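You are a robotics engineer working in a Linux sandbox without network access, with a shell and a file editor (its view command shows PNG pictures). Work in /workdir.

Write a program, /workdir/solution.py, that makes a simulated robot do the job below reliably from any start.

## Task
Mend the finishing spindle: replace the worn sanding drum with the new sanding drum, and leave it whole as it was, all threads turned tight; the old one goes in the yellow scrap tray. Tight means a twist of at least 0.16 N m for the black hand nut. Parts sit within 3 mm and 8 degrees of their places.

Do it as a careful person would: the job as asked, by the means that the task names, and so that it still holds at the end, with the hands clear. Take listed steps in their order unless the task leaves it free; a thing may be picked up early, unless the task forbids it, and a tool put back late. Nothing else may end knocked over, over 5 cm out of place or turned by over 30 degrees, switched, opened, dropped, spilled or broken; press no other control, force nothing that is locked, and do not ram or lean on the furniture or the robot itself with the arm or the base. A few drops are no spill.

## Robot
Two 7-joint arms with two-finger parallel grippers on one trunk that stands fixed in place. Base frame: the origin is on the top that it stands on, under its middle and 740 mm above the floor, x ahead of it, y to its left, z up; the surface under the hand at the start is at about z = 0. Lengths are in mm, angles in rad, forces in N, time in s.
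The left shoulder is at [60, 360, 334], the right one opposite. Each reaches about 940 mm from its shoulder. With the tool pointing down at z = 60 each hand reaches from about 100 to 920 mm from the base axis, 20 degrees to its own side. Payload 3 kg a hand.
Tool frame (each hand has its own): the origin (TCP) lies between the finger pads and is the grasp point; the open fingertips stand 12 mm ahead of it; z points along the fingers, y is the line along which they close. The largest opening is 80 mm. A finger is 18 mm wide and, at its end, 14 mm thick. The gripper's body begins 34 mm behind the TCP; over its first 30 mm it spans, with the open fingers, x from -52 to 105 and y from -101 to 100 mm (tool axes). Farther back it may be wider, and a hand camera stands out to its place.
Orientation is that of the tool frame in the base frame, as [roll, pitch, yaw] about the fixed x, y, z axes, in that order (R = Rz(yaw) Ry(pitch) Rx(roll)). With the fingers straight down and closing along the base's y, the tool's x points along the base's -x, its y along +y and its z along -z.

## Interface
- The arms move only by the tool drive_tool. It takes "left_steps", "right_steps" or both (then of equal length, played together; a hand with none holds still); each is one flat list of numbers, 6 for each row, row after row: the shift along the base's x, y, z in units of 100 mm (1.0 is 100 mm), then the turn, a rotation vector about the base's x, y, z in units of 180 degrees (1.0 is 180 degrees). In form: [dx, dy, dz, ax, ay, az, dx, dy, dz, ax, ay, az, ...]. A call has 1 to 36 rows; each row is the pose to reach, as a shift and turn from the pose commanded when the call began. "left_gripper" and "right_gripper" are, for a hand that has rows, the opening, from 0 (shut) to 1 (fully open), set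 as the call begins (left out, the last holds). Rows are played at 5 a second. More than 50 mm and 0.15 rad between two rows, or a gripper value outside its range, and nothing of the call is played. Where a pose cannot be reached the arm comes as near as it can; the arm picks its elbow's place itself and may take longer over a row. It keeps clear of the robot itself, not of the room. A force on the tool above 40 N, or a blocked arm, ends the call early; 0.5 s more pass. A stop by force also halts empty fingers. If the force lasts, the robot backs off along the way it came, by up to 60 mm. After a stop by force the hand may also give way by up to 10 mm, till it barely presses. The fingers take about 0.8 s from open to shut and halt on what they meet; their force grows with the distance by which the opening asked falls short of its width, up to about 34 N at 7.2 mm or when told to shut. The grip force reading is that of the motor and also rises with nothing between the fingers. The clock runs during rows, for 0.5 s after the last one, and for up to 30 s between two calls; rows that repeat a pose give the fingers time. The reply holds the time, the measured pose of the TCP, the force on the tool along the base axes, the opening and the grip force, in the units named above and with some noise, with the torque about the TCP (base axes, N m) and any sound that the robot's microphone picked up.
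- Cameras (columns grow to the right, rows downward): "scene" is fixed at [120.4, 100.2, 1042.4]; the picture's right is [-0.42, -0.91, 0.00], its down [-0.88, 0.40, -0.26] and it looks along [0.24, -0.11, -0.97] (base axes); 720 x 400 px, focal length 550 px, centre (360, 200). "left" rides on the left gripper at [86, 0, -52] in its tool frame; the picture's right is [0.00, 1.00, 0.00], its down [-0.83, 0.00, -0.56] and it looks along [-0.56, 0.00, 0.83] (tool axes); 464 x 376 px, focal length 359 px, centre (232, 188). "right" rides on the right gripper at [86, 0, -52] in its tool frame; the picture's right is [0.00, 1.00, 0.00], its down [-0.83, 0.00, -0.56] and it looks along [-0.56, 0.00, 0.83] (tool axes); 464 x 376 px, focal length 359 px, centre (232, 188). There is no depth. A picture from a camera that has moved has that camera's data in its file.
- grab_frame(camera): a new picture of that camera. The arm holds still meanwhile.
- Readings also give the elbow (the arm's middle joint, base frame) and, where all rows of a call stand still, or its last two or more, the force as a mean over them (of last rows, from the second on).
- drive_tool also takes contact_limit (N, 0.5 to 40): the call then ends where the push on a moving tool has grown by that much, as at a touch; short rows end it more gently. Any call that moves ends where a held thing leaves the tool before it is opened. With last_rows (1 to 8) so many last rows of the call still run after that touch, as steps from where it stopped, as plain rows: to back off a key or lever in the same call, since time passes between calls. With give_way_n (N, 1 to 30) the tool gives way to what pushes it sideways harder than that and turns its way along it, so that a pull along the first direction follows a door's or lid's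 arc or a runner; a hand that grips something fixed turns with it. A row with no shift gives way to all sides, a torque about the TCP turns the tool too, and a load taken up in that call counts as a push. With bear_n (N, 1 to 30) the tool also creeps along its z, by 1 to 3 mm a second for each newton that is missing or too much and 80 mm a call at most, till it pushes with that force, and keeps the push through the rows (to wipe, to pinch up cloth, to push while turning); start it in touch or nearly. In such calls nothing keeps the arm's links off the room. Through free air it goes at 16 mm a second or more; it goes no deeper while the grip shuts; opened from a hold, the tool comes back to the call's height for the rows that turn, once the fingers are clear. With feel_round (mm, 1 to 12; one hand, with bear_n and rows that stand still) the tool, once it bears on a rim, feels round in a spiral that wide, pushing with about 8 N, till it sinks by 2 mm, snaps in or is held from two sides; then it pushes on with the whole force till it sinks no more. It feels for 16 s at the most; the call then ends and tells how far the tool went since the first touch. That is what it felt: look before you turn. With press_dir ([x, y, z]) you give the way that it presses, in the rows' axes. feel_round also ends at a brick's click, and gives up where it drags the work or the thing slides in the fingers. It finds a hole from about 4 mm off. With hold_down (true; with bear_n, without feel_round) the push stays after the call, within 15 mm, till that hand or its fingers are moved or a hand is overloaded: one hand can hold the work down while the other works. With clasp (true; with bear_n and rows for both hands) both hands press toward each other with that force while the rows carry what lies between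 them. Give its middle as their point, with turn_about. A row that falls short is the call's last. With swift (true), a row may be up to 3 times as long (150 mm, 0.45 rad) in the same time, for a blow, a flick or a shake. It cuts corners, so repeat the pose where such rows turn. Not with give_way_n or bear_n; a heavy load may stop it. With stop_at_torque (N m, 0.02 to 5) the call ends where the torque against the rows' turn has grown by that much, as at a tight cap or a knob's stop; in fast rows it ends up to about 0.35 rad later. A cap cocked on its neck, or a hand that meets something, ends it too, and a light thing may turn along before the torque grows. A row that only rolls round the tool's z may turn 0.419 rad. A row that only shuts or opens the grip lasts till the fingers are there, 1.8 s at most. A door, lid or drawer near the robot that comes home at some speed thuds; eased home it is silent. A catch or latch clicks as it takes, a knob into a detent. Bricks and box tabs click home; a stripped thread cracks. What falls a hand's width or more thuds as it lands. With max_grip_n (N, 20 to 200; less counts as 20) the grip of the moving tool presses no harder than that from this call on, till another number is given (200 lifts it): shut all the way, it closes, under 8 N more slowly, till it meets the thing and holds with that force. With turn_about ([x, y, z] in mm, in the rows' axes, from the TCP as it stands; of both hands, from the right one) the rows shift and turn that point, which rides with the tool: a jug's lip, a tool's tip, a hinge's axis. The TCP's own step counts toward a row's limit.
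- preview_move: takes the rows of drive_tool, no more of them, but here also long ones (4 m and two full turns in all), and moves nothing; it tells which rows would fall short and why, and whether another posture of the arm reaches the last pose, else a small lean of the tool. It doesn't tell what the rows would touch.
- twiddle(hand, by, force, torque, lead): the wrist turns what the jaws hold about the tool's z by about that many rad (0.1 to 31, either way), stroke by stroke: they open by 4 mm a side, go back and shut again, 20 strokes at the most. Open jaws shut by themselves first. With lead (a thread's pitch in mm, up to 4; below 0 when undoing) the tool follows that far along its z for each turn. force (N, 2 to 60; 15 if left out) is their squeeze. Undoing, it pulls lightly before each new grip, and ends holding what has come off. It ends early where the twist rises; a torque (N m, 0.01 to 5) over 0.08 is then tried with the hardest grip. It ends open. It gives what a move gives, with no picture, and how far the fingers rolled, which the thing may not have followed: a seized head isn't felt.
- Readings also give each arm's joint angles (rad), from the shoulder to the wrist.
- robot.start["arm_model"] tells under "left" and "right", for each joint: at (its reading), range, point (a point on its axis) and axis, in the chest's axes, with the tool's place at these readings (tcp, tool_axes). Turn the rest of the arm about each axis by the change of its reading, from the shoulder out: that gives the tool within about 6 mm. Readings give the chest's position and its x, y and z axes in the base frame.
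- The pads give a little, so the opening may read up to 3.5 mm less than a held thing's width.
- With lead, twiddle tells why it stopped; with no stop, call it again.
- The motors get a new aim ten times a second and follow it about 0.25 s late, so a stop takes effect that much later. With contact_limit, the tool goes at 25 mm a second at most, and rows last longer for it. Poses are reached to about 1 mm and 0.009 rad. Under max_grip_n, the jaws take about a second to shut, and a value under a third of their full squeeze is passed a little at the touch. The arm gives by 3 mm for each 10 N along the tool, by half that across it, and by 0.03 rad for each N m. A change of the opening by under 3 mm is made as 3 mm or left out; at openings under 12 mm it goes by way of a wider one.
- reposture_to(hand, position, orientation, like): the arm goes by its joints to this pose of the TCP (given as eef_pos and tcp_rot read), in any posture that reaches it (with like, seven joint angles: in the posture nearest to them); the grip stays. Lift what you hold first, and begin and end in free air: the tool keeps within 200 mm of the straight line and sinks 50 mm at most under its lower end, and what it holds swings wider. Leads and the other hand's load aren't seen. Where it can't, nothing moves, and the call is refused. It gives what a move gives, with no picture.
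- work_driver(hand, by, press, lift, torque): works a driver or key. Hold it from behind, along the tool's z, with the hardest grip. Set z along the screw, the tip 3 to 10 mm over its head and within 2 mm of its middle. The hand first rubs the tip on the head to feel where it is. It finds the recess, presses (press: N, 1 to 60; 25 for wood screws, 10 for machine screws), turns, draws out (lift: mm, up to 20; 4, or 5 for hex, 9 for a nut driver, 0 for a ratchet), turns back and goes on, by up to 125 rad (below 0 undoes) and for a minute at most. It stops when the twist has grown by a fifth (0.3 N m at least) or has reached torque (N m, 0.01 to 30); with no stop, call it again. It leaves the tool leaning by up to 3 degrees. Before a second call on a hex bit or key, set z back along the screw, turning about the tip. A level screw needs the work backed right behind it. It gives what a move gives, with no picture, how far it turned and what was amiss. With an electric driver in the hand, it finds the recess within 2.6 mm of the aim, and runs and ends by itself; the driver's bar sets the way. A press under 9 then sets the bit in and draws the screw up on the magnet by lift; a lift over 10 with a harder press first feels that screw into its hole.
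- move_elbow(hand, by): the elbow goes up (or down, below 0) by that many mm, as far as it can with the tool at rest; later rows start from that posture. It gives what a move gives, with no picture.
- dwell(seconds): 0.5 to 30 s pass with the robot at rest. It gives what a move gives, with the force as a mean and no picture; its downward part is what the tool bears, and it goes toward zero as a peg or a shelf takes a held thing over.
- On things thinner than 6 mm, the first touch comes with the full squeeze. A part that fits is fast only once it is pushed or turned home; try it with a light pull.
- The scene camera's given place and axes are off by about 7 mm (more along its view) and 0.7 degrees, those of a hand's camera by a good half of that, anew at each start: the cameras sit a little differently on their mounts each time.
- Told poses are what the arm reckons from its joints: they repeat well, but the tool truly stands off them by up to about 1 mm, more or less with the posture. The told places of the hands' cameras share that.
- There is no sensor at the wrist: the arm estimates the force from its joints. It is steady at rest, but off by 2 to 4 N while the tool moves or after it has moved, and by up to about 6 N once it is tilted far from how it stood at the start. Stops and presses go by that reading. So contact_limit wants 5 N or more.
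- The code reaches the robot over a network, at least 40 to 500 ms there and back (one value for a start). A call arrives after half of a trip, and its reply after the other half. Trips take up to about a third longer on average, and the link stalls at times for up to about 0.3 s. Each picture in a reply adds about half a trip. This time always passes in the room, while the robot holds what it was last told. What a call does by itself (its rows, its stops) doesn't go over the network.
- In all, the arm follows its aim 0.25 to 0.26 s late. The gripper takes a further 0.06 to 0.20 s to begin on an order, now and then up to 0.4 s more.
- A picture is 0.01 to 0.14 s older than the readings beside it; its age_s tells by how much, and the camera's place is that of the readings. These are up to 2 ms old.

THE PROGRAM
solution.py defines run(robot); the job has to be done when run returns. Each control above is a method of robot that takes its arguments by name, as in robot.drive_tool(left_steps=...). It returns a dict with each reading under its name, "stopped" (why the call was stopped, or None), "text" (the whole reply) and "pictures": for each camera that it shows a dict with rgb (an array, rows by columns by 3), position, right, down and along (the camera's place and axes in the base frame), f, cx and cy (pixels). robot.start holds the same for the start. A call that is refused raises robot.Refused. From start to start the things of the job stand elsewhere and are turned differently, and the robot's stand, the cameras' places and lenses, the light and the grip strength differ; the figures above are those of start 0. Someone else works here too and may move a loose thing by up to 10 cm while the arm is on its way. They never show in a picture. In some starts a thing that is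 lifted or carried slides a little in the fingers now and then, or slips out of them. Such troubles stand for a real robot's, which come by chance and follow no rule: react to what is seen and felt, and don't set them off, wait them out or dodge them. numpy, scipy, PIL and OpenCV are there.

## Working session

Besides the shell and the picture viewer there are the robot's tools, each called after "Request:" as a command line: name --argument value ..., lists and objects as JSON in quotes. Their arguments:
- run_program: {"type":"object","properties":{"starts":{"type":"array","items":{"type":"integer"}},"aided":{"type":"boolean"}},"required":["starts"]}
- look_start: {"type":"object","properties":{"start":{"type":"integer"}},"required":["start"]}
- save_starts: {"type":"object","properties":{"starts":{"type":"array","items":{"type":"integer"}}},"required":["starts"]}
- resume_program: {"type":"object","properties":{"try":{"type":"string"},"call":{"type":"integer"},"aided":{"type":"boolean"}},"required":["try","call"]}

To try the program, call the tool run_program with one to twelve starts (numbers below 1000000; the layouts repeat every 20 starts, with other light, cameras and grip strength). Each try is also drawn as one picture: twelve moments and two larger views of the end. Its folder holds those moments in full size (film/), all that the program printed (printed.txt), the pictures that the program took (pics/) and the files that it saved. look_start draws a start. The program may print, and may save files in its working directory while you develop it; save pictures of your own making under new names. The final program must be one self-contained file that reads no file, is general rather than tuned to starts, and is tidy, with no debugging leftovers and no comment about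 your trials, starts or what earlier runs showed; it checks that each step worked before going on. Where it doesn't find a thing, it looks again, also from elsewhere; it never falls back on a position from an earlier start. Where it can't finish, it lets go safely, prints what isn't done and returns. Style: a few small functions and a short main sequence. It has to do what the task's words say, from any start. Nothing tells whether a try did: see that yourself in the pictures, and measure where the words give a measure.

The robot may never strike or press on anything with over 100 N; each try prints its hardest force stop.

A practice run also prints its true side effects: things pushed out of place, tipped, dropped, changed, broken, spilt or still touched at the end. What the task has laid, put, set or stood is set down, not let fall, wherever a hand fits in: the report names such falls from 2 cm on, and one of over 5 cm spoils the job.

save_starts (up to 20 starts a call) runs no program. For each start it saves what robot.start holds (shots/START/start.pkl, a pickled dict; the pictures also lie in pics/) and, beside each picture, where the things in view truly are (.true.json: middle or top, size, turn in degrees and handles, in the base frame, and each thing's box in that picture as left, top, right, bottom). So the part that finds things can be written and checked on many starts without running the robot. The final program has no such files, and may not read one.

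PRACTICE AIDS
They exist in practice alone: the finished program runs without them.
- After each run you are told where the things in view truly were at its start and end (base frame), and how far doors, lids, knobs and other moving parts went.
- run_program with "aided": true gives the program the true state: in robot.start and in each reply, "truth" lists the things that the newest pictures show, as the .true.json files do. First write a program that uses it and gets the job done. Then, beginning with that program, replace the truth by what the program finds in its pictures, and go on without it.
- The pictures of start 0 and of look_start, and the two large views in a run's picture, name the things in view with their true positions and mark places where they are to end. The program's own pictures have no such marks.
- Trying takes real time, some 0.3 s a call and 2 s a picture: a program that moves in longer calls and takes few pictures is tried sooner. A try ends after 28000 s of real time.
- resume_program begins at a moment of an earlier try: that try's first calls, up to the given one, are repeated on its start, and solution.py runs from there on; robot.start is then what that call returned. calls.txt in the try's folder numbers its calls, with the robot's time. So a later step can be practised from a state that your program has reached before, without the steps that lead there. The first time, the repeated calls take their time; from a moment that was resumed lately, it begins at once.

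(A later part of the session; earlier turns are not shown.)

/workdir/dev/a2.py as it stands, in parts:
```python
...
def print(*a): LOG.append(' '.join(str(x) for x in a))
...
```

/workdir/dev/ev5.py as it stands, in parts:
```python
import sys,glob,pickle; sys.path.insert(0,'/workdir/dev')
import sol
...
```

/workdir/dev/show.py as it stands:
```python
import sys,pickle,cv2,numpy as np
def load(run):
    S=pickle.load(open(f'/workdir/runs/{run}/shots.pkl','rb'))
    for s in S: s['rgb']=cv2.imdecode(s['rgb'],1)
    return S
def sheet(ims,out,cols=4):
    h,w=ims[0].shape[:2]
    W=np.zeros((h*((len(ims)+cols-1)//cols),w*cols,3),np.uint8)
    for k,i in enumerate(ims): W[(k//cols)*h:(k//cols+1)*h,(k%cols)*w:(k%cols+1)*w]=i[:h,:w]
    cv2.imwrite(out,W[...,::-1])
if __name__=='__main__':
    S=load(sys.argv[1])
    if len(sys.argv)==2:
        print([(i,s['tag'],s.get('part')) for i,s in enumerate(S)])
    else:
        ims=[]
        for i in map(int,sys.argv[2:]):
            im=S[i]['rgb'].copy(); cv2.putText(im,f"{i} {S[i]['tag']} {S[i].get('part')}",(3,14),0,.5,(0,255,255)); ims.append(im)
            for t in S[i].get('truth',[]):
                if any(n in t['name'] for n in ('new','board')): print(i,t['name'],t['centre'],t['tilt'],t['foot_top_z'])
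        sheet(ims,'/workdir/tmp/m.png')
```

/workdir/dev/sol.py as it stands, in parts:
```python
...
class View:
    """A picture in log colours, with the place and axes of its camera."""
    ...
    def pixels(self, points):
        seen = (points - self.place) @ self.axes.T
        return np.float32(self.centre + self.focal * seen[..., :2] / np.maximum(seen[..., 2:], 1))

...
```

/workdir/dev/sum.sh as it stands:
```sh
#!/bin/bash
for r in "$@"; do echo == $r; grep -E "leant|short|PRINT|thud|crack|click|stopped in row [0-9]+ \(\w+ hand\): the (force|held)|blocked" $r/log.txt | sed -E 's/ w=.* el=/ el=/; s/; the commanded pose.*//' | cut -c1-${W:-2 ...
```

Request:
run_program --starts '[403,405,406,412,417,419]' --aided true

```text
start 403: the program ran to its end; ended at 1172 s after 591 calls; force stops 0; side effects: spindle drum was dropped, not set down; spindle worn was dropped, not set down; picture: runs/052_start403/film.png
truly, at the start (base frame, mm): new sanding drum middle [284.0, -148.0, 29.0], turned 69.0 degrees; polishing brush wheel middle [370.0, 10.0, 104.0], turned -90.0 degrees; steel flange middle [370.0, 10.0, 126.0], turned -90.0 degrees; black hand nut middle [370.0, 10.0, 141.0], turned -90.0 degrees; worn sanding drum middle [370.0, 10.0, 55.0], turned -90.0 degrees; scrap tray top [425.0, -165.0, 16.0], turned -90.0 degrees; spindle leaflet middle [635.0, 10.0, 133.0], turned -91.0 degrees; orange buffing cloth middle [486.0, -419.0, 15.0], its own corners [[435.0, -399.0, 1.0], [372.0, -452.0, 12.0], [586.0, -387.0, 1.0], [544.0, -318.0, 1.0]], 30% lying open; yellow scrap tray middle [425.0, -165.0, 25.0], turned -90.0 degrees; blue work t-shirt middle [482.0, 493.0, 44.0], its own corners (two of the hem, then the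 upper outer ends) [[388.0, 485.0, 4.0], [492.0, 512.0, 2.0], [401.0, 364.0, 12.0], [413.0, 552.0, 1.0]], the middle of its top edge [592.0, 461.0, 4.0], 12% lying open
truly, at the end (base frame, mm): new sanding drum middle [382.0, 90.0, 41.0], turned 82.0 degrees; brass spacer middle [416.0, 116.0, 19.0], turned -91.0 degrees; polishing brush wheel middle [252.0, 81.0, 30.0], turned -90.0 degrees; steel flange middle [482.0, 145.0, 16.0], turned -90.0 degrees; black hand nut middle [483.0, 225.0, 22.0], turned -90.0 degrees; worn sanding drum middle [427.0, -167.0, 33.0], turned 46.0 degrees; scrap tray top [425.0, -166.0, 16.0], turned -90.0 degrees; blue work t-shirt middle [482.0, 493.0, 44.0], its own corners (two of the hem, then the upper outer ends) [[388.0, 485.0, 4.0], [492.0, 512.0, 2.0], [401.0, 364.0, 12.0], [413.0, 552.0, 1.0]], the middle of its top edge [592.0, 461.0, 4.0], 12% lying open; orange buffing cloth middle [486.0, -419.0, 15.0], its own corners [[435.0, -399.0, 1.0], [372.0, -452.0, 12.0], [586.0, -387.0, 1.0], [544.0, -318.0, 1.0]], 30% lying open
Stopped: the new drum did not get to the rest. Not done: new drum to the spindle, spacer to the spindle, brush wheel to the spindle, flange to the spindle, hand nut to the spindle

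start 405: the program ran to its end; ended at 2506 s after 1156 calls; force stops 1, the hardest at 40 N; side effects: spindle worn was dropped, not set down; spindle spacer was dropped, not set down; spindle flange was dropped, not set down; spindle drum was dropped, not set down; picture: runs/052_start405/film.png
truly, at the start (base frame, mm): new sanding drum middle [235.0, -125.0, 29.0], turned -90.0 degrees; polishing brush wheel middle [320.0, 10.0, 104.0], turned -90.0 degrees; steel flange middle [320.0, 10.0, 126.0], turned -90.0 degrees; black hand nut middle [320.0, 10.0, 141.0], turned -90.0 degrees; scrap tray top [375.0, -165.0, 16.0], turned -90.0 degrees; spindle leaflet middle [583.0, 12.0, 133.0], turned -88.0 degrees; spindle stand middle [320.0, 10.0, 77.0], turned -90.0 degrees; spindle board middle [320.0, 10.0, 6.0], turned -90.0 degrees; yellow scrap tray middle [375.0, -165.0, 25.0], turned -90.0 degrees; orange buffing cloth middle [436.0, -419.0, 15.0], its own corners [[385.0, -399.0, 1.0], [322.0, -452.0, 12.0], [536.0, -387.0, 1.0], [494.0, -318.0, 1.0]], 30% lying open
truly, at the end (base frame, mm): new sanding drum middle [316.0, 5.0, 55.0], turned 121.0 degrees; polishing brush wheel middle [316.0, 5.0, 104.0], turned -94.0 degrees; steel flange middle [392.0, 84.0, 31.0], turned 10.0 degrees; black hand nut middle [431.0, 224.0, 22.0], turned -130.0 degrees; worn sanding drum middle [377.0, -166.0, 33.0], turned 163.0 degrees; scrap tray top [375.0, -165.0, 16.0], turned -90.0 degrees; blue work t-shirt middle [432.0, 493.0, 43.0], its own corners (two of the hem, then the upper outer ends) [[338.0, 485.0, 3.0], [443.0, 511.0, 2.0], [352.0, 363.0, 12.0], [363.0, 552.0, 1.0]], the middle of its top edge [542.0, 461.0, 4.0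], 12% lying open; orange buffing cloth middle [436.0, -419.0, 15.0], its own corners [[385.0, -399.0, 1.0], [322.0, -452.0, 12.0], [536.0, -387.0, 1.0], [494.0, -318.0, 1.0]], 30% lying open
Stopped: the flange is nowhere to be seen. Not done: flange to the spindle, hand nut to the spindle

start 406: the program ran to its end; ended at 1481 s after 621 calls; force stops 0; side effects: spindle worn was dropped, not set down; spindle drum was dropped, not set down; picture: runs/052_start406/film.png
truly, at the start (base frame, mm): new sanding drum middle [248.0, -217.0, 29.0], turned -123.0 degrees; polishing brush wheel middle [370.0, -40.0, 104.0], turned -90.0 degrees; steel flange middle [370.0, -40.0, 126.0], turned -90.0 degrees; black hand nut middle [370.0, -40.0, 141.0], turned -90.0 degrees; scrap tray top [425.0, -215.0, 16.0], turned -90.0 degrees; spindle leaflet middle [628.0, -48.0, 133.0], turned -89.0 degrees; yellow scrap tray middle [425.0, -215.0, 25.0], turned -90.0 degrees; spindle stand middle [370.0, -40.0, 77.0], turned -90.0 degrees; orange buffing cloth middle [486.0, -469.0, 15.0], its own corners [[435.0, -449.0, 1.0], [372.0, -502.0, 12.0], [586.0, -437.0, 1.0], [544.0, -368.0, 1.0]], 30% lying open; spindle board middle [370.0, -40.0, 6.0], turned -90.0 degrees; blue work t-shirt middle [482.0, 443.0, 44.0], its own corners (two of the hem, then the upper outer ends) [[388.0, 435.0, 4.0], [492.0, 462.0, 2.0], [401.0, 314.0, 12.0], [413.0, 502.0, 1.0]], the middle of its top edge [592.0, 411.0, 4.0], 12% lying open
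truly, at the end (base frame, mm): new sanding drum middle [396.0, 140.0, 29.0], turned -174.0 degrees; brass spacer middle [416.0, 62.0, 19.0], turned -92.0 degrees; polishing brush wheel middle [253.0, 81.0, 30.0], turned -90.0 degrees; steel flange middle [482.0, 95.0, 16.0], turned -89.0 degrees; black hand nut middle [483.0, 175.0, 22.0], turned -90.0 degrees; worn sanding drum middle [427.0, -217.0, 33.0], turned 122.0 degrees; scrap tray top [425.0, -215.0, 16.0], turned -90.0 degrees; blue work t-shirt middle [482.0, 443.0, 44.0], its own corners (two of the hem, then the upper outer ends) [[388.0, 435.0, 4.0], [492.0, 462.0, 2.0], [401.0, 314.0, 12.0], [413.0, 502.0, 1.0]], the middle of its top edge [592.0, 411.0, 4.0], 12% lying open; orange buffing cloth middle [486.0, -469.0, 15.0], its own corners [[435.0, -449.0, 1.0], [372.0, -502.0, 12.0], [586.0, -437.0, 1.0], [544.0, -368.0, 1.0]], 30% lying open
Stopped: the new drum could not be put down. Not done: new drum to the spindle, spacer to the spindle, brush wheel to the spindle, flange to the spindle, hand nut to the spindle

start 412: the program ran to its end; ended at 3307 s after 1675 calls; force stops 1, the hardest at 40 N; side effects: spindle nut on the floor; work tee was pushed out of place; spindle flange was dropped, not set down; spindle drum was dropped, not set down; spindle worn was dropped, not set down; spindle spacer was dropped, not set down; picture: runs/052_start412/film.png
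truly, at the start (base frame, mm): new sanding drum middle [155.0, -170.0, 29.0], turned 162.0 degrees; polishing brush wheel middle [270.0, 10.0, 104.0], turned -90.0 degrees; steel flange middle [270.0, 10.0, 126.0], turned -90.0 degrees; black hand nut middle [270.0, 10.0, 141.0], turned -90.0 degrees; worn sanding drum middle [270.0, 10.0, 55.0], turned -90.0 degrees; scrap tray top [325.0, -165.0, 16.0], turned -90.0 degrees; spindle leaflet middle [532.0, 66.0, 133.0], turned -88.0 degrees; orange buffing cloth middle [386.0, -419.0, 15.0], its own corners [[335.0, -399.0, 1.0], [272.0, -452.0, 12.0], [486.0, -387.0, 1.0], [444.0, -318.0, 1.0]], 30% lying open; yellow scrap tray middle [325.0, -165.0, 25.0], turned -90.0 degrees
truly, at the end (base frame, mm): new sanding drum middle [270.0, 10.0, 55.0], turned 52.0 degrees; polishing brush wheel middle [270.0, 10.0, 104.0], turned -90.0 degrees; steel flange middle [271.0, 9.0, 126.0], turned 49.0 degrees; worn sanding drum middle [328.0, -165.0, 33.0], turned 9.0 degrees; scrap tray top [325.0, -165.0, 16.0], turned -90.0 degrees; orange buffing cloth middle [386.0, -419.0, 15.0], its own corners [[335.0, -399.0, 1.0], [272.0, -452.0, 12.0], [486.0, -387.0, 1.0], [444.0, -318.0, 1.0]], 30% lying open; blue work t-shirt middle [327.0, 374.0, 28.0], its own corners (two of the hem, then the upper outer ends) [[287.0, 485.0, 2.0], [390.0, 472.0, 20.0], [341.0, 129.0, 46.0], [337.0, 554.0, 1.0]], the middle of its top edge [425.0, 297.0, 3.0], 23% lying open
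Stopped: the hand nut is nowhere to be seen. Not done: hand nut to the spindle

start 417: the program ran to its end; ended at 896 s after 351 calls; force stops 0; side effects: none; picture: runs/052_start417/film.png
truly, at the start (base frame, mm): new sanding drum middle [184.0, -216.0, 29.0], turned -35.0 degrees; polishing brush wheel middle [320.0, -40.0, 104.0], turned -90.0 degrees; steel flange middle [320.0, -40.0, 126.0], turned -90.0 degrees; black hand nut middle [320.0, -40.0, 141.0], turned -90.0 degrees; scrap tray top [375.0, -215.0, 16.0], turned -90.0 degrees; spindle leaflet middle [578.0, -45.0, 133.0], turned -89.0 degrees; yellow scrap tray middle [375.0, -215.0, 25.0], turned -90.0 degrees; orange buffing cloth middle [436.0, -469.0, 15.0], its own corners [[385.0, -449.0, 1.0], [322.0, -502.0, 12.0], [536.0, -437.0, 1.0], [494.0, -368.0, 1.0]], 30% lying open; spindle stand middle [320.0, -40.0, 77.0], turned -90.0 degrees; spindle board middle [320.0, -40.0, 6.0], turned -90.0 degrees
truly, at the end (base frame, mm): new sanding drum middle [184.0, -216.0, 29.0], turned -35.0 degrees; brass spacer middle [365.0, 65.0, 19.0], turned -90.0 degrees; polishing brush wheel middle [202.0, 81.0, 30.0], turned -90.0 degrees; steel flange middle [431.0, 95.0, 16.0], turned -90.0 degrees; black hand nut middle [432.0, 175.0, 22.0], turned -91.0 degrees; worn sanding drum middle [358.0, 147.0, 29.0], turned 106.0 degrees; scrap tray top [375.0, -215.0, 16.0], turned -90.0 degrees; blue work t-shirt middle [432.0, 443.0, 44.0], its own corners (two of the hem, then the upper outer ends) [[338.0, 435.0, 4.0], [442.0, 462.0, 2.0], [351.0, 314.0, 12.0], [363.0, 502.0, 1.0]], the middle of its top edge [542.0, 411.0, 4.0], 12% lying open; orange buffing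 cloth middle [436.0, -469.0, 15.0], its own corners [[385.0, -449.0, 1.0], [322.0, -502.0, 12.0], [536.0, -437.0, 1.0], [494.0, -368.0, 1.0]], 30% lying open
Stopped: the left hand cannot reach [365. 144.  82.]. Not done: worn drum to the tray, new drum to the spindle, spacer to the spindle, brush wheel to the spindle, flange to the spindle, hand nut to the spindle

start 419: the program ran to its end; ended at 707 s after 350 calls; force stops 0; side effects: spindle worn was dropped, not set down; picture: runs/052_start419/film.png
truly, at the start (base frame, mm): new sanding drum middle [285.0, -125.0, 29.0], turned -90.0 degrees; brass spacer middle [370.0, 10.0, 79.0], turned -90.0 degrees; polishing brush wheel middle [370.0, 10.0, 104.0], turned -90.0 degrees; steel flange middle [370.0, 10.0, 126.0], turned -90.0 degrees; black hand nut middle [370.0, 10.0, 141.0], turned -90.0 degrees; worn sanding drum middle [370.0, 10.0, 55.0], turned -90.0 degrees; scrap tray top [425.0, -165.0, 16.0], turned -90.0 degrees; spindle leaflet middle [632.0, 29.0, 133.0], turned -93.0 degrees; yellow scrap tray middle [425.0, -165.0, 25.0], turned -90.0 degrees; orange buffing cloth middle [486.0, -419.0, 15.0], its own corners [[435.0, -399.0, 1.0], [372.0, -452.0, 12.0], [586.0, -387.0, 1.0], [544.0, -318.0, 1.0]], 30% lying open; blue work t-shirt middle [482.0, 493.0, 44.0], its own corners (two of the hem, then the upper outer ends) [[388.0, 485.0, 4.0], [492.0, 512.0, 2.0], [401.0, 364.0, 12.0], [413.0, 552.0, 1.0]], the middle of its top edge [592.0, 461.0, 4.0], 12% lying open; spindle stand middle [370.0, 10.0, 77.0], turned -90.0 degrees
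truly, at the end (base frame, mm): new sanding drum middle [285.0, -125.0, 29.0], turned -90.0 degrees; brass spacer middle [415.0, 111.0, 19.0], turned -90.0 degrees; polishing brush wheel middle [252.0, 80.0, 30.0], turned -85.0 degrees; steel flange middle [482.0, 145.0, 16.0], turned -90.0 degrees; black hand nut middle [484.0, 225.0, 22.0], turned -92.0 degrees; worn sanding drum middle [405.0, 146.0, 36.0], turned -76.0 degrees; scrap tray top [425.0, -165.0, 16.0], turned -90.0 degrees; blue work t-shirt middle [482.0, 493.0, 44.0], its own corners (two of the hem, then the upper outer ends) [[388.0, 485.0, 4.0], [492.0, 512.0, 2.0], [401.0, 364.0, 12.0], [413.0, 552.0, 1.0]], the middle of its top edge [592.0, 461.0, 4.0], 12% lying open; orange buffing cloth middle [486.0, -419.0, 15.0], its own corners [[435.0, -399.0, 1.0], [372.0, -452.0, 12.0], [586.0, -387.0, 1.0], [544.0, -318.0, 1.0]], 30% lying open
Stopped: the worn drum did not get to the rest. Not done: worn drum to the tray, new drum to the spindle, spacer to the spindle, brush wheel to the spindle, flange to the spindle, hand nut to the spindle
```

```bash
cd /workdir && for r in runs/052_*; do echo == $r; grep -E "PRINT" $r/log.txt | cut -c7-130 | tr '\n' ' ' | sed -E 's/\[toss/\n[toss/g; s/\.0//g' ; echo; done
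```

```text
== runs/052_start403

[toss real worn drum at [407. 159. 200.]] [landed ([369, 158, 40], 90) found [370. 159.  12.] tipped True] [back ([417, 205, 29], 0) calls 47] 
[toss real worn drum at [402. 141. 200.]] [landed ([382, 108, 41], 34) found [379. 111.  12.] tipped False] worn drum: the fingers missed it; trying again [back ([412, 190, 29], 0) calls 75] 
[toss roll worn drum at [328. 205.  70.]] [landed ([380, 185, 40], 90) found [381. 185.  12.] tipped True] [back ([416, 198, 29], 0) calls 42] 
[toss real new drum at [392.  99. 200.]] [landed ([382, 90, 41], 35) found [382.  80.  24.] tipped True] new drum: it was not where it had been; trying again new drum: it was not where it had been; trying again new drum: it was not where it had been; trying again new drum: it was not where it had been; trying again new drum: it was not where it had been; trying again new drum: it was not where it had been; trying again new drum: it was not where it had been; trying again new drum: it was not where it had been; trying again new drum: it was not where it had been; trying again new drum: it was not where it had been; trying again new drum: it was not where it had been; trying again new drum: it was not where it had been; trying again [FAILED the new drum did not get to the rest ([382, 90, 41], 35)] Stopped: the new drum did not get to the rest. Not done: new drum to the spindle, spacer to the spindle, brush wheel to the  
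== runs/052_start405
hand nut: it slipped out of the fingers; trying again spacer: it slipped out of the fingers; trying again 
[toss real worn drum at [348. 125. 200.]] [landed ([355, 152, 29], 0) found [354. 152.  12.] tipped False] [back ([366, 190, 29], 0) calls 30] 
[toss real worn drum at [335.  70. 200.]] [landed ([337, 74, 41], 0) found [336.  74.  24.] tipped False] worn drum: it slipped out of the fingers; trying again [back ([366, 190, 29], 0) calls 162] 
[toss roll worn drum at [312. 257.  70.]] [landed ([310, 249, 39], 90) found [311. 250.  12.] tipped True] [back ([353, 183, 29], 180) calls 39] worn drum: it slipped out of the fingers; trying again 
[toss real new drum at [344. 104. 200.]] [landed ([325, 203, 29], 180) found [324. 203.  12.] tipped False] [back ([364, 190, 29], 180) calls 30] 
[toss real new drum at [345. 113. 200.]] [landed ([268, 113, 29], 0) found [267. 113.  12.] tipped False] [back ([365, 191, 29], 0) calls 37] 
[toss roll new drum at [334. 177.  70.]] [landed ([340, 168, 40], 90) found [339. 167.  12.] tipped True] [back ([369, 209, 29], 0) calls 48] new drum: it slipped out of the fingers; trying again 
[toss real spacer at [326.  24. 200.]] [landed ([410, 118, 25], 90) found [410. 118.  12.] tipped True] [back ([365, 115, 19], 0) calls 96] 
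[toss real spacer at [349.  79. 200.]] [landed ([387, 174, 25], 90) found [386. 174.  12.] tipped True] [back ([365, 115, 19], 180) calls 67] 
[toss lay spacer at [375. 101.  62.]] [landed ([377, 126, 19], 0) found [376. 126.  12.] tipped False] spacer: it slipped out of the fingers; trying again [back ([365, 116, 19], 0) calls 56] 
[toss real flange at [358.  54. 200.]] [landed ([379, 86, 25], 33) found [379.  86.  12.] tipped False] flange: the left hand met something; trying again flange: the fingers missed it; trying again [FAILED the flange is nowhere to be seen ([392, 84, 31], 90)] Stopped: the flange is nowhere to be seen. Not done: flange to the spindle, hand nut to the spindle 
== runs/052_start406

[toss real worn drum at [397.  70. 200.]] [landed ([340, 152, 29], 180) found [342. 150.  12.] tipped False] [back ([415, 140, 29], 180) calls 32] 
[toss real worn drum at [405.  97. 200.]] [landed ([406, 96, 36], 161) found [410.  98.  12.] tipped False] [back ([408, 138, 29], 180) calls 39] 
[toss roll worn drum at [362. 178.  70.]] [landed ([356, 173, 40], 90) found [359. 170.  12.] tipped True] [back ([421, 157, 29], 180) calls 44] worn drum: it was not where it had been; trying again 
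[toss real new drum at [390.  42. 200.]] [landed ([388, 32, 41], 0) found [393.  35.  24.] tipped False] [back ([414, 141, 29], 0) calls 63] 
[toss real new drum at [388.  36. 200.]] [landed ([391, 43, 42], 3) found [394.  40.  12.] tipped False] new drum: it was not where it had been; trying again new drum: it was not where it had been; trying again new drum: it did not come to stand where it should; trying again [FAILED the new drum could not be put down ([391, 43, 42], 3)] Stopped: the new drum could not be put down. Not done: new drum to the spindle, spacer to the spindle, brush wheel to the sp 
== runs/052_start412

[toss real worn drum at [290.  90. 200.]] [landed ([294, 120, 39], 28) found [290. 122.  12.] tipped False] worn drum: it was not where it had been; trying again [back ([325, 192, 29], 0) calls 157] 
[toss real worn drum at [282.  51. 200.]] [landed ([294, 74, 41], 0) found [295.  75.  24.] tipped False] [back ([316, 190, 29], 0) calls 56] 
[toss roll worn drum at [258. 176.  70.]] [landed ([219, 189, 40], 90) found [220. 189.  12.] tipped True] worn drum: it slipped out of the fingers; trying again [back ([316, 190, 29], 0) calls 107] 
[toss real new drum at [295. 114. 200.]] [landed ([325, 182, 39], 90) found [326. 182.  12.] tipped True] [back ([317, 203, 29], 0) calls 44] 
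[toss real new drum at [300. 133. 200.]] [landed ([298, 137, 39], 25) found [297. 146.  12.] tipped False] [back ([325, 189, 29], 0) calls 63] 
[toss roll new drum at [275. 180.  70.]] [landed ([327, 150, 40], 90) found [328. 150.  12.] tipped True] [back ([315, 203, 29], 0) calls 41] 
[toss real spacer at [279.  32. 200.]] [landed ([289, 59, 31], 0) found [290.  60.  24.] tipped False] [back ([315, 116, 19], 0) calls 31] 
[toss real spacer at [280.  33. 200.]] [landed ([335, 151, 19], 0) found [336. 152.  12.] tipped False] spacer: it slipped out of the fingers; trying again spacer: it slipped out of the fingers; trying again [back ([315, 115, 19], 0) calls 79] 
[toss failed it slipped out of the fingers] [landed ([315, 115, 19], 0) found [316. 116.  12.] tipped False] [back ([316, 114, 19], 0) calls 32] 
[toss real flange at [343.  98. 200.]] [landed ([398, 194, 16], 0) found [400. 195.  12.] tipped False] [back ([382, 145, 16], 0) calls 37] 
[toss real flange at [303.  50. 200.]] [landed ([334, 144, 16], 180) found [336. 144.  12.] tipped False] [back ([381, 144, 16], 180) calls 30] 
[toss real hand nut at [298.  64. 200.]] [landed ([300, 148, 22], 180) found [302. 155.  12.] tipped True] [back ([383, 226, 22], 180) calls 133] 
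[toss real hand nut at [336. 136. 200.]] [landed ([356, 171, 22], 180) found [355. 178.  12.] tipped True] [back ([383, 224, 22], 180) calls 136] 
[toss lay hand nut at [323. 209.  62.]] [landed ([343, 201, 30], 90) found [342. 195.  12.] tipped True] hand nut: it slipped out of the fingers; trying again hand nut: the left hand met something; trying again hand nut: it slipped out of the fingers; trying again [FAILED the hand nut is nowhere to be seen ([-618, -1072, -730], 0)] Stopped: the hand nut is nowhere to be seen. Not done: hand nut to the spindle 
== runs/052_start417

[toss real worn drum at [332.  11. 200.]] [landed ([338, 26, 41], 0) found [ 475. -143.    7.] tipped True] worn drum: it was not where it had been; trying again [back ([366, 141, 29], 0) calls 106] 
[toss real worn drum at [353.  93. 200.]] [landed ([305, 146, 29], 180) found [305. 142.  12.] tipped False] [back ([365, 141, 29], 180) calls 29] 
[toss roll worn drum at [324. 113.  70.]] [landed ([320, 108, 40], 90) found [318. 105.  12.] tipped True] [FAILED the left hand cannot reach [365. 144.  82.] ([320, 108, 40], 90)] Stopped: the left hand cannot reach [365. 144.  82.]. Not done: worn drum to the tray, new drum to the spindle, spacer to th 
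== runs/052_start419

[toss real worn drum at [399. 129. 200.]] [landed ([405, 146, 36], 18) found [405. 151.  12.] tipped False] worn drum: it was not where it had been; trying again worn drum: it was not where it had been; trying again worn drum: it was not where it had been; trying again worn drum: it was not where it had been; trying again worn drum: it was not where it had been; trying again worn drum: it was not where it had been; trying again worn drum: it was not where it had been; trying again worn drum: it was not where it had been; trying again worn drum: it was not where it had been; trying again worn drum: it was not where it had been; trying again worn drum: it was not where it had been; trying again worn drum: it was not where it had been; trying again [FAILED the worn drum did not get to the rest ([405, 146, 36], 18)] Stopped: the worn drum did not get to the rest. Not done: worn drum to the tray, new drum to the spindle, spacer to the spin 
```

```bash
cd /workdir && F='s/ F=\[[^]]*\]//; s/ el=\[[^]]*\]//; s/; the commanded pose.*//; s/ t=[0-9.]* left//'; echo 406; grep -B22 -A8 "did not come to stand" runs/052_start406/log.txt | sed -E "$F" | sed -E 's/ q=\[[^]]*\]//' | cut -c1-190; echo 417; grep -B12 "FAILED" runs/052_start417/log.txt | sed -E "$F" | cut -c1-260; echo 405; grep -B5 -A2 "its limit" runs/052_start405/log.txt | sed -E "$F" | sed -E 's/ q=\[[^]]*\]//'| cut -c1-200; echo 403; grep SEE runs/052_start403/log.txt | tail -13 | cut -c1-120;  echo 419; grep SEE runs/052_start419/log.txt | tail -3 | cut -c1-120; echo 412; grep -A200 -m1 "toss real hand nut" runs/052_start412/log.txt | grep -E "SEE|PRINT" | head -22 | cut -c1-130
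```

```text
406
  SEE #101 search new drum like 0.71 at [393.5  40.5  24. ] err [ 2.5 -2.5] true ([391.0, 43.0, 42.0], 3)
  SEE #101 search new drum LYING like 0.30 at [387.6  32.6  24. ] err [ -3.4 -10.4] true ([391.0, 43.0, 42.0], 3)
588 drive p=[314.3, 195.2, 379.6] w=75.5 gf=0.0  
589 drive p=[315.0, 194.0, 380.6] w=75.5 gf=0.1  
590 repos p=[314.9, 194.1, 380.2] w=75.5 gf=0.0  
  SEE #102 search new drum like 0.55 at [393.3  40.   24. ] err [ 2.3 -3. ] true ([391.0, 43.0, 42.0], 3)
  SEE #102 search new drum LYING like 0.42 at [390.6  53.4  12. ] err [-0.4 10.4] true ([391.0, 43.0, 42.0], 3)
592 drive p=[395.3, 45.0, 200.1] w=75.5 gf=0.0  
593 drive p=[395.6, 45.0, 100.6] w=75.5 gf=0.1 lim 
594 drive p=[394.8, 45.0, 99.6] w=75.5 gf=0.1 lim 
  SEE #103 near new drum like 0.85 at [406.4  48.7  12. ] err [15.4  5.7] true ([391.0, 43.0, 42.0], 3)
596 drive p=[395.2, 44.9, 200.4] w=75.5 gf=0.1  
597 drive p=[406.9, 48.6, 199.8] w=75.5 gf=0.0  
598 drive p=[405.9, 48.5, 99.9] w=75.5 gf=0.0 lim 
599 drive p=[405.9, 48.5, 100.0] w=75.5 gf=0.1 lim 
600 drive p=[406.4, 48.6, 41.6] w=75.5 gf=0.1 lim 
601 drive p=[406.3, 48.6, 41.7] w=48.5 gf=25.9  
602 drive p=[407.0, 49.0, 200.6] w=48.5 gf=25.9  
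603 drive p=[414.4, 140.9, 199.3] w=48.5 gf=26.1  
604 drive p=[414.9, 141.5, 82.1] w=48.5 gf=25.6 lim 
605 drive p=[415.2, 140.7, 50.0] w=48.5 gf=25.3 lim 
606 drive p=[414.6, 141.4, 28.8] w=48.5 gf=25.2 lim 
PRINT new drum: it did not come to stand where it should; trying again
607 drive p=[414.9, 141.2, 199.9] w=48.5 gf=25.5  
608 drive p=[413.8, 141.3, 81.3] w=48.5 gf=25.3 lim 
609 drive p=[415.3, 140.8, 82.3] w=48.5 gf=25.6 lim 
610 drive p=[415.2, 141.0, 50.1] w=48.5 gf=25.6 lim 
611 drive p=[415.1, 141.2, 28.4] w=48.5 gf=25.5 lim 
PRINT [FAILED the new drum could not be put down ([391.0, 43.0, 42.0], 3)]
PRINT Stopped: the new drum could not be put down. Not done: new drum to the spindle, spacer to the spindle, brush wheel to the spindle, flange to the spindle, hand nut to the spindle
612 drive p=[414.8, 141.6, 199.8] w=48.5 gf=25.5  
417
322 repos p=[379.7, 105.0, 379.6] w=75.3 gf=0.1 q=[ 0.9 -0.2 -0.3  2.1  0.2  1.6  0.6]  
  SEE #53 near worn drum LYING like 0.90 at [321.  107.6  12. ] err [ 1.  -0.4] true ([320.0, 108.0, 40.0], 90)
324 drive p=[320.7, 107.6, 200.1] w=75.3 gf=0.1 q=[ 1.1 -0.4 -0.4  2.8 -0.2  0.7 -1.1]  
325 drive p=[321.8, 107.6, 98.5] w=75.3 gf=0.1 q=[ 1.2  0.  -0.4  2.8 -0.   0.3 -1.2] lim 
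326 drive p=[320.9, 107.8, 98.3] w=75.3 gf=0.0 q=[ 1.2  0.  -0.4  2.8  0.   0.3 -1.3] lim 
327 drive p=[320.5, 107.7, 40.5] w=75.3 gf=0.0 q=[ 1.   0.2 -0.2  2.8  0.4  0.1 -1.5] lim 
328 drive p=[320.2, 107.5, 40.4] w=51.3 gf=27.6 q=[ 1.1  0.2 -0.2  2.8  0.4  0.1 -1.5]  
329 drive p=[320.5, 108.0, 200.2] w=51.3 gf=27.5 q=[ 1.2 -0.4 -0.5  2.8 -0.3  0.7 -1. ]  
330 drive p=[362.4, 140.2, 199.5] w=51.3 gf=27.5 q=[ 1.5 -1.7 -1.7  2.8 -1.3  1.  -3.6]  ['left hand out of reach, approached as far as the arm can: row 21 (row 21: joint 2, 7 at its end (1 is at the shoulder); short by 2.0 mm and 0.07 rad)']
331 drive p=[362.0, 139.6, 200.2] w=51.3 gf=27.0 q=[ 1.5 -1.7 -1.8  2.8 -1.3  0.9 -3.6]  ['left hand out of reach, approached as far as the arm can: row 1 (row 1: joint 2, 7 at its end (1 is at the shoulder); short by 3.0 mm and 0.105 rad)']
332 drive p=[362.4, 138.1, 197.0] w=51.3 gf=27.7 q=[ 1.5 -1.7 -1.8  2.8 -1.3  0.9 -3.6] lim ['left hand out of reach, approached as far as the arm can: row 1 (row 1: joint 2, 7 at its end (1 is at the shoulder); short by 26.0 mm and 0.052 rad)']
333 drive p=[362.1, 138.0, 193.7] w=51.3 gf=27.7 q=[ 1.5 -1.7 -1.8  2.8 -1.3  0.9 -3.6] lim ['left hand out of reach, approached as far as the arm can: row 1 (row 1: joint 2, 7 at its end (1 is at the shoulder); short by 25.0 mm and 0.052 rad)']
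PRINT [FAILED the left hand cannot reach [365. 144.  82.] ([320.0, 108.0, 40.0], 90)]
405
620 drive p=[365.3, 193.5, 199.9] w=51.8 gf=30.8  
621 drive p=[365.5, 193.0, 81.7] w=51.8 gf=30.7 lim 
622 drive p=[365.5, 193.9, 82.8] w=51.8 gf=30.8 lim 
623 drive p=[365.4, 193.6, 50.8] w=51.8 gf=30.9 lim 
624 drive p=[365.8, 193.5, 41.9] w=51.8 gf=30.1 lim 
625 drive p=[365.7, 193.3, 41.7] w=67.0 gf=0.0  ['stops so far: 1, the hardest at 40 N', 'stopped in row 1 (left hand): the force on the tool passed its limit at 40 N (the readings are from after the 
626 drive p=[365.5, 194.1, 200.0] w=63.6 gf=0.1  ['stops so far: 1, the hardest at 40 N']
627 drive p=[373.8, 238.0, 199.7] w=63.6 gf=0.0  ['stops so far: 1, the hardest at 40 N']
403
  SEE #84 search new drum like 0.81 at [384.   98.7  12. ] err [2.  8.7] true ([382.0, 90.0, 41.0], 35)
  SEE #86 near new drum like 0.42 at [388.1  90.7  12. ] err [6.1 0.7] true ([382.0, 90.0, 41.0], 35)
  SEE #87 search new drum like 0.79 at [384.6  98.9  12. ] err [2.6 8.9] true ([382.0, 90.0, 41.0], 35)
  SEE #89 near new drum like 0.42 at [388.3  90.9  12. ] err [6.3 0.9] true ([382.0, 90.0, 41.0], 35)
  SEE #90 search new drum like 0.75 at [384.7  99.   12. ] err [2.7 9. ] true ([382.0, 90.0, 41.0], 35)
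  SEE #90 search new drum LYING like 0.50 at [379.2  77.2  24. ] err [ -2.8 -12.8] true ([382.0, 90.0, 41.0], 35)
  SEE #91 search new drum like 0.43 at [399.3  51.9  24. ] err [ 17.3 -38.1] true ([382.0, 90.0, 41.0], 35)
  SEE #91 search new drum LYING like 0.68 at [381.9  85.6  24. ] err [-0.1 -4.4] true ([382.0, 90.0, 41.0], 35)
  SEE #92 search new drum like 0.81 at [383.7  94.3  12. ] err [1.7 4.3] true ([382.0, 90.0, 41.0], 35)
  SEE #94 near new drum like 0.38 at [388.3  91.6  12. ] err [6.3 1.6] true ([382.0, 90.0, 41.0], 35)
  SEE #95 search new drum like 0.78 at [384.7  98.8  12. ] err [2.7 8.8] true ([382.0, 90.0, 41.0], 35)
  SEE #97 near new drum like 0.41 at [388.1  90.8  12. ] err [6.1 0.8] true ([382.0, 90.0, 41.0], 35)
  SEE #98 search new drum like 0.79 at [384.3  98.8  12. ] err [2.3 8.8] true ([382.0, 90.0, 41.0], 35)
419
  SEE #58 search worn drum like 0.99 at [404.6 151.9  12. ] err [-0.4  5.9] true ([405.0, 146.0, 36.0], 18)
  SEE #60 near worn drum like 0.95 at [414.9 137.6  12. ] err [ 9.9 -8.4] true ([405.0, 146.0, 36.0], 18)
  SEE #61 search worn drum like 1.00 at [404.4 151.8  12. ] err [-0.6  5.8] true ([405.0, 146.0, 36.0], 18)
412
PRINT [toss real hand nut at [298.  64. 200.]]
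  SEE #159 search hand nut like 0.49 at [300.8 148.6  12. ] err [0.8 0.6] true ([300.0, 148.0, 22.0], 180)
  SEE #159 search hand nut LYING like 0.55 at [301.7 149.9  12. ] err [1.7 1.9] true ([300.0, 148.0, 22.0], 180)
  SEE #160 search hand nut like 0.51 at [300.9 147.1  12. ] err [ 0.9 -0.9] true ([300.0, 148.0, 22.0], 180)
  SEE #160 search hand nut LYING like 0.50 at [301.4 146.5  12. ] err [ 1.4 -1.5] true ([300.0, 148.0, 22.0], 180)
  SEE #161 search hand nut like 0.52 at [301.7 150.6  12. ] err [1.7 2.6] true ([300.0, 148.0, 22.0], 180)
  SEE #161 search hand nut LYING like 0.64 at [302.2 155.3  12. ] err [2.2 7.3] true ([300.0, 148.0, 22.0], 180)
  SEE #162 search hand nut like 0.49 at [300.3 148.8  12. ] err [0.3 0.8] true ([300.0, 148.0, 22.0], 180)
  SEE #162 search hand nut LYING like 0.52 at [300.1 149.6  12. ] err [0.1 1.6] true ([300.0, 148.0, 22.0], 180)
  SEE #163 search hand nut like 0.47 at [300.1 147.4  12. ] err [ 0.1 -0.6] true ([300.0, 148.0, 22.0], 180)
  SEE #163 search hand nut LYING like 0.52 at [299.8 146.4  12. ] err [-0.2 -1.6] true ([300.0, 148.0, 22.0], 180)
  SEE #164 search hand nut like 0.51 at [301.1 150.5  12. ] err [1.1 2.5] true ([300.0, 148.0, 22.0], 180)
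  SEE #164 search hand nut LYING like 0.58 at [300.1 155.   12. ] err [0.1 7. ] true ([300.0, 148.0, 22.0], 180)
PRINT [landed ([300.0, 148.0, 22.0], 180) found [302. 155.  12.] tipped True]
  SEE #166 search hand nut like 0.46 at [300.4 148.4  12. ] err [0.4 0.4] true ([300.0, 148.0, 22.0], 180)
  SEE #166 search hand nut LYING like 0.45 at [300.2 148.7  12. ] err [0.2 0.7] true ([300.0, 148.0, 22.0], 180)
  SEE #167 search hand nut like 0.50 at [300.2 147.1  12. ] err [ 0.2 -0.9] true ([300.0, 148.0, 22.0], 180)
  SEE #167 search hand nut LYING like 0.58 at [300.1 144.7  12. ] err [ 0.1 -3.3] true ([300.0, 148.0, 22.0], 180)
  SEE #168 search hand nut like 0.52 at [300.3 150.   12. ] err [0.3 2. ] true ([300.0, 148.0, 22.0], 180)
  SEE #168 search hand nut LYING like 0.56 at [299.4 152.3  12. ] err [-0.6  4.3] true ([300.0, 148.0, 22.0], 180)
  SEE #169 search hand nut like 0.52 at [299.3 148.3  12. ] err [-0.7  0.3] true ([300.0, 148.0, 22.0], 180)
  SEE #169 search hand nut LYING like 0.52 at [298.7 148.5  12. ] err [-1.3  0.5] true ([300.0, 148.0, 22.0], 180)
```

```bash
cd /workdir && grep -A400 -m1 "toss real hand nut" runs/052_start412/log.txt | grep -E "SEE.*near|PRINT" | cut -c1-130; grep -B3 -A12 "SEE #103" runs/052_start405/log.txt | head -0; python3 - <<'E'
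import sys; sys.path.insert(0,'/workdir/dev')
from show import *
from sol import *
import sol
ims=[]
def crop(S,i,name,k=4,h=50):
    s=S[i]; t=[t for t in s['truth'] if name in t['name']][0]
    v=View(None,s['f'],np.array([s['cx'],s['cy']])-.5,s['vplace'],s['vaxes']); u=v.pixels(np.array(t['centre']))
    im=cv2.resize(cv2.getRectSubPix(s['rgb'],(2*h,2*h),tuple(map(float,u))),(300,300),interpolation=cv2.INTER_CUBIC)
    im=np.uint8(255*(im/255.)**.7); cv2.putText(im,f"{i} tilt {t['tilt']}",(3,14),0,.5,(0,255,255)); ims.append(im)
S=load('052_start403')
for i in (90,91,92): crop(S,i,'new')
crop(S,94,'new',h=140)
S=load('052_start419'); crop(S,58,'worn'); crop(S,60,'worn',h=140)
try:
  S=load('052_start412')
  for i in (159,161,162): crop(S,i,'nut',h=30)
  for i,s in enumerate(S):
    if i>159 and s['tag']=='near' and len(ims)<16:
        try: crop(S,i,'nut',h=30 if s['p'][2]>300 else 100)
        except IndexError: pass
except Exception as e: print(e)
S=load('052_start417')
for i,s in enumerate(S):
    t=[t for t in s['truth'] or [] if 'worn' in t['name'] and abs(t['centre'][1]-26)<2]
    if t and 'vplace' in s and i%3==0 and len(ims)<18: crop(S,i,'worn',h=50 if s['p'][2]>300 else 140)
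sheet(ims,'/workdir/tmp/m.png',6)
E
grep -A120 -m1 "toss real" runs/052_start417/log.txt | grep -E "SEE" | grep -v LYING | cut -c1-110 | head -20
```

```text
PRINT [toss real hand nut at [298.  64. 200.]]
PRINT [landed ([300.0, 148.0, 22.0], 180) found [302. 155.  12.] tipped True]
  SEE #172 near hand nut LYING like 0.52 at [301.1 148.4  12. ] err [1.1 0.4] true ([300.0, 148.0, 22.0], 180)
  SEE #173 near hand nut like 0.72 at [313.6 177.1  12. ] err [0.6 2.1] true ([313.0, 175.0, 22.0], 180)
  SEE #181 near hand nut like 0.62 at [312.9 174.7  12. ] err [-0.1 -0.3] true ([313.0, 175.0, 22.0], 180)
  SEE #182 near hand nut like 0.62 at [383.  225.5  12. ] err [-0.  -0.5] true ([383.0, 226.0, 22.0], 180)
PRINT [back ([383.0, 226.0, 22.0], 180) calls 133]
  SEE #183 near hand nut like 0.62 at [382.7 225.5  12. ] err [-0.3 -0.5] true ([383.0, 226.0, 22.0], 180)
PRINT [toss real hand nut at [336. 136. 200.]]
PRINT [landed ([356.0, 171.0, 22.0], 180) found [355. 178.  12.] tipped True]
  SEE #197 near hand nut LYING like 0.47 at [357.  172.5  12. ] err [1.  1.5] true ([356.0, 171.0, 22.0], 180)
  SEE #198 near hand nut like 0.72 at [313.3 175.2  12. ] err [0.3 2.2] true ([313.0, 173.0, 22.0], 180)
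  SEE #206 near hand nut like 0.62 at [312.3 173.2  12. ] err [-0.7  0.2] true ([313.0, 173.0, 22.0], 180)
  SEE #207 near hand nut like 0.62 at [383.4 224.3  12. ] err [0.4 0.3] true ([383.0, 224.0, 22.0], 180)
PRINT [back ([383.0, 224.0, 22.0], 180) calls 136]
  SEE #208 near hand nut like 0.62 at [383. 224.  12.] err [0. 0.] true ([383.0, 224.0, 22.0], 180)
PRINT [toss lay hand nut at [323. 209.  62.]]
PRINT [landed ([343.0, 201.0, 30.0], 90) found [342. 195.  12.] tipped True]
  SEE #222 near hand nut LYING like 0.64 at [344.  200.1  12. ] err [ 1.  -0.9] true ([343.0, 201.0, 30.0], 90)
PRINT hand nut: it slipped out of the fingers; trying again
  SEE #25 search worn drum like 0.55 at [337.4  24.3  24. ] err [-0.6 -1.7] true ([338.0, 26.0, 41.0], 0)
  SEE #26 search worn drum like 0.56 at [338.2  24.4  24. ] err [ 0.2 -1.6] true ([338.0, 26.0, 41.0], 0)
  SEE #27 search worn drum like 0.21 at [340.4  47.4  12. ] err [ 2.4 21.4] true ([338.0, 26.0, 41.0], 0)
  SEE #28 search worn drum like 0.59 at [337.9  24.7  24. ] err [-0.1 -1.3] true ([338.0, 26.0, 41.0], 0)
  SEE #29 search worn drum like 0.57 at [337.6  24.3  24. ] err [-0.4 -1.7] true ([338.0, 26.0, 41.0], 0)
  SEE #30 search worn drum like 0.25 at [350.5  45.3  12. ] err [12.5 19.3] true ([338.0, 26.0, 41.0], 0)
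  SEE #33 search worn drum like 0.73 at [338.1  23.7  24. ] err [ 0.1 -2.3] true ([338.0, 26.0, 41.0], 0)
  SEE #34 search worn drum like 0.76 at [338.  24.  24.] err [-0. -2.] true ([338.0, 26.0, 41.0], 0)
  SEE #36 search worn drum like 0.50 at [337.9  25.   24. ] err [-0.1 -1. ] true ([338.0, 26.0, 41.0], 0)
  SEE #37 search worn drum like 0.67 at [338.3  23.7  24. ] err [ 0.3 -2.3] true ([338.0, 26.0, 41.0], 0)
  SEE #38 search worn drum like 0.53 at [337.6  24.6  24. ] err [-0.4 -1.4] true ([338.0, 26.0, 41.0], 0)
  SEE #39 search worn drum like 0.64 at [337.7  24.2  24. ] err [-0.3 -1.8] true ([338.0, 26.0, 41.0], 0)
  SEE #40 search worn drum like 0.72 at [337.8  23.5  24. ] err [-0.2 -2.5] true ([338.0, 26.0, 41.0], 0)
  SEE #41 search worn drum like 0.65 at [337.6  24.4  24. ] err [-0.4 -1.6] true ([338.0, 26.0, 41.0], 0)
  SEE #42 near worn drum like 0.78 at [337.4  26.2  24. ] err [-0.6  0.2] true ([338.0, 26.0, 41.0], 0)
  SEE #43 near worn drum like 1.00 at [365.1 140.6  12. ] err [-0.9 -0.4] true ([366.0, 141.0, 29.0], 0)
  SEE #44 near worn drum like 1.00 at [365.6 141.3  12. ] err [-0.4  0.3] true ([366.0, 141.0, 29.0], 0)
```

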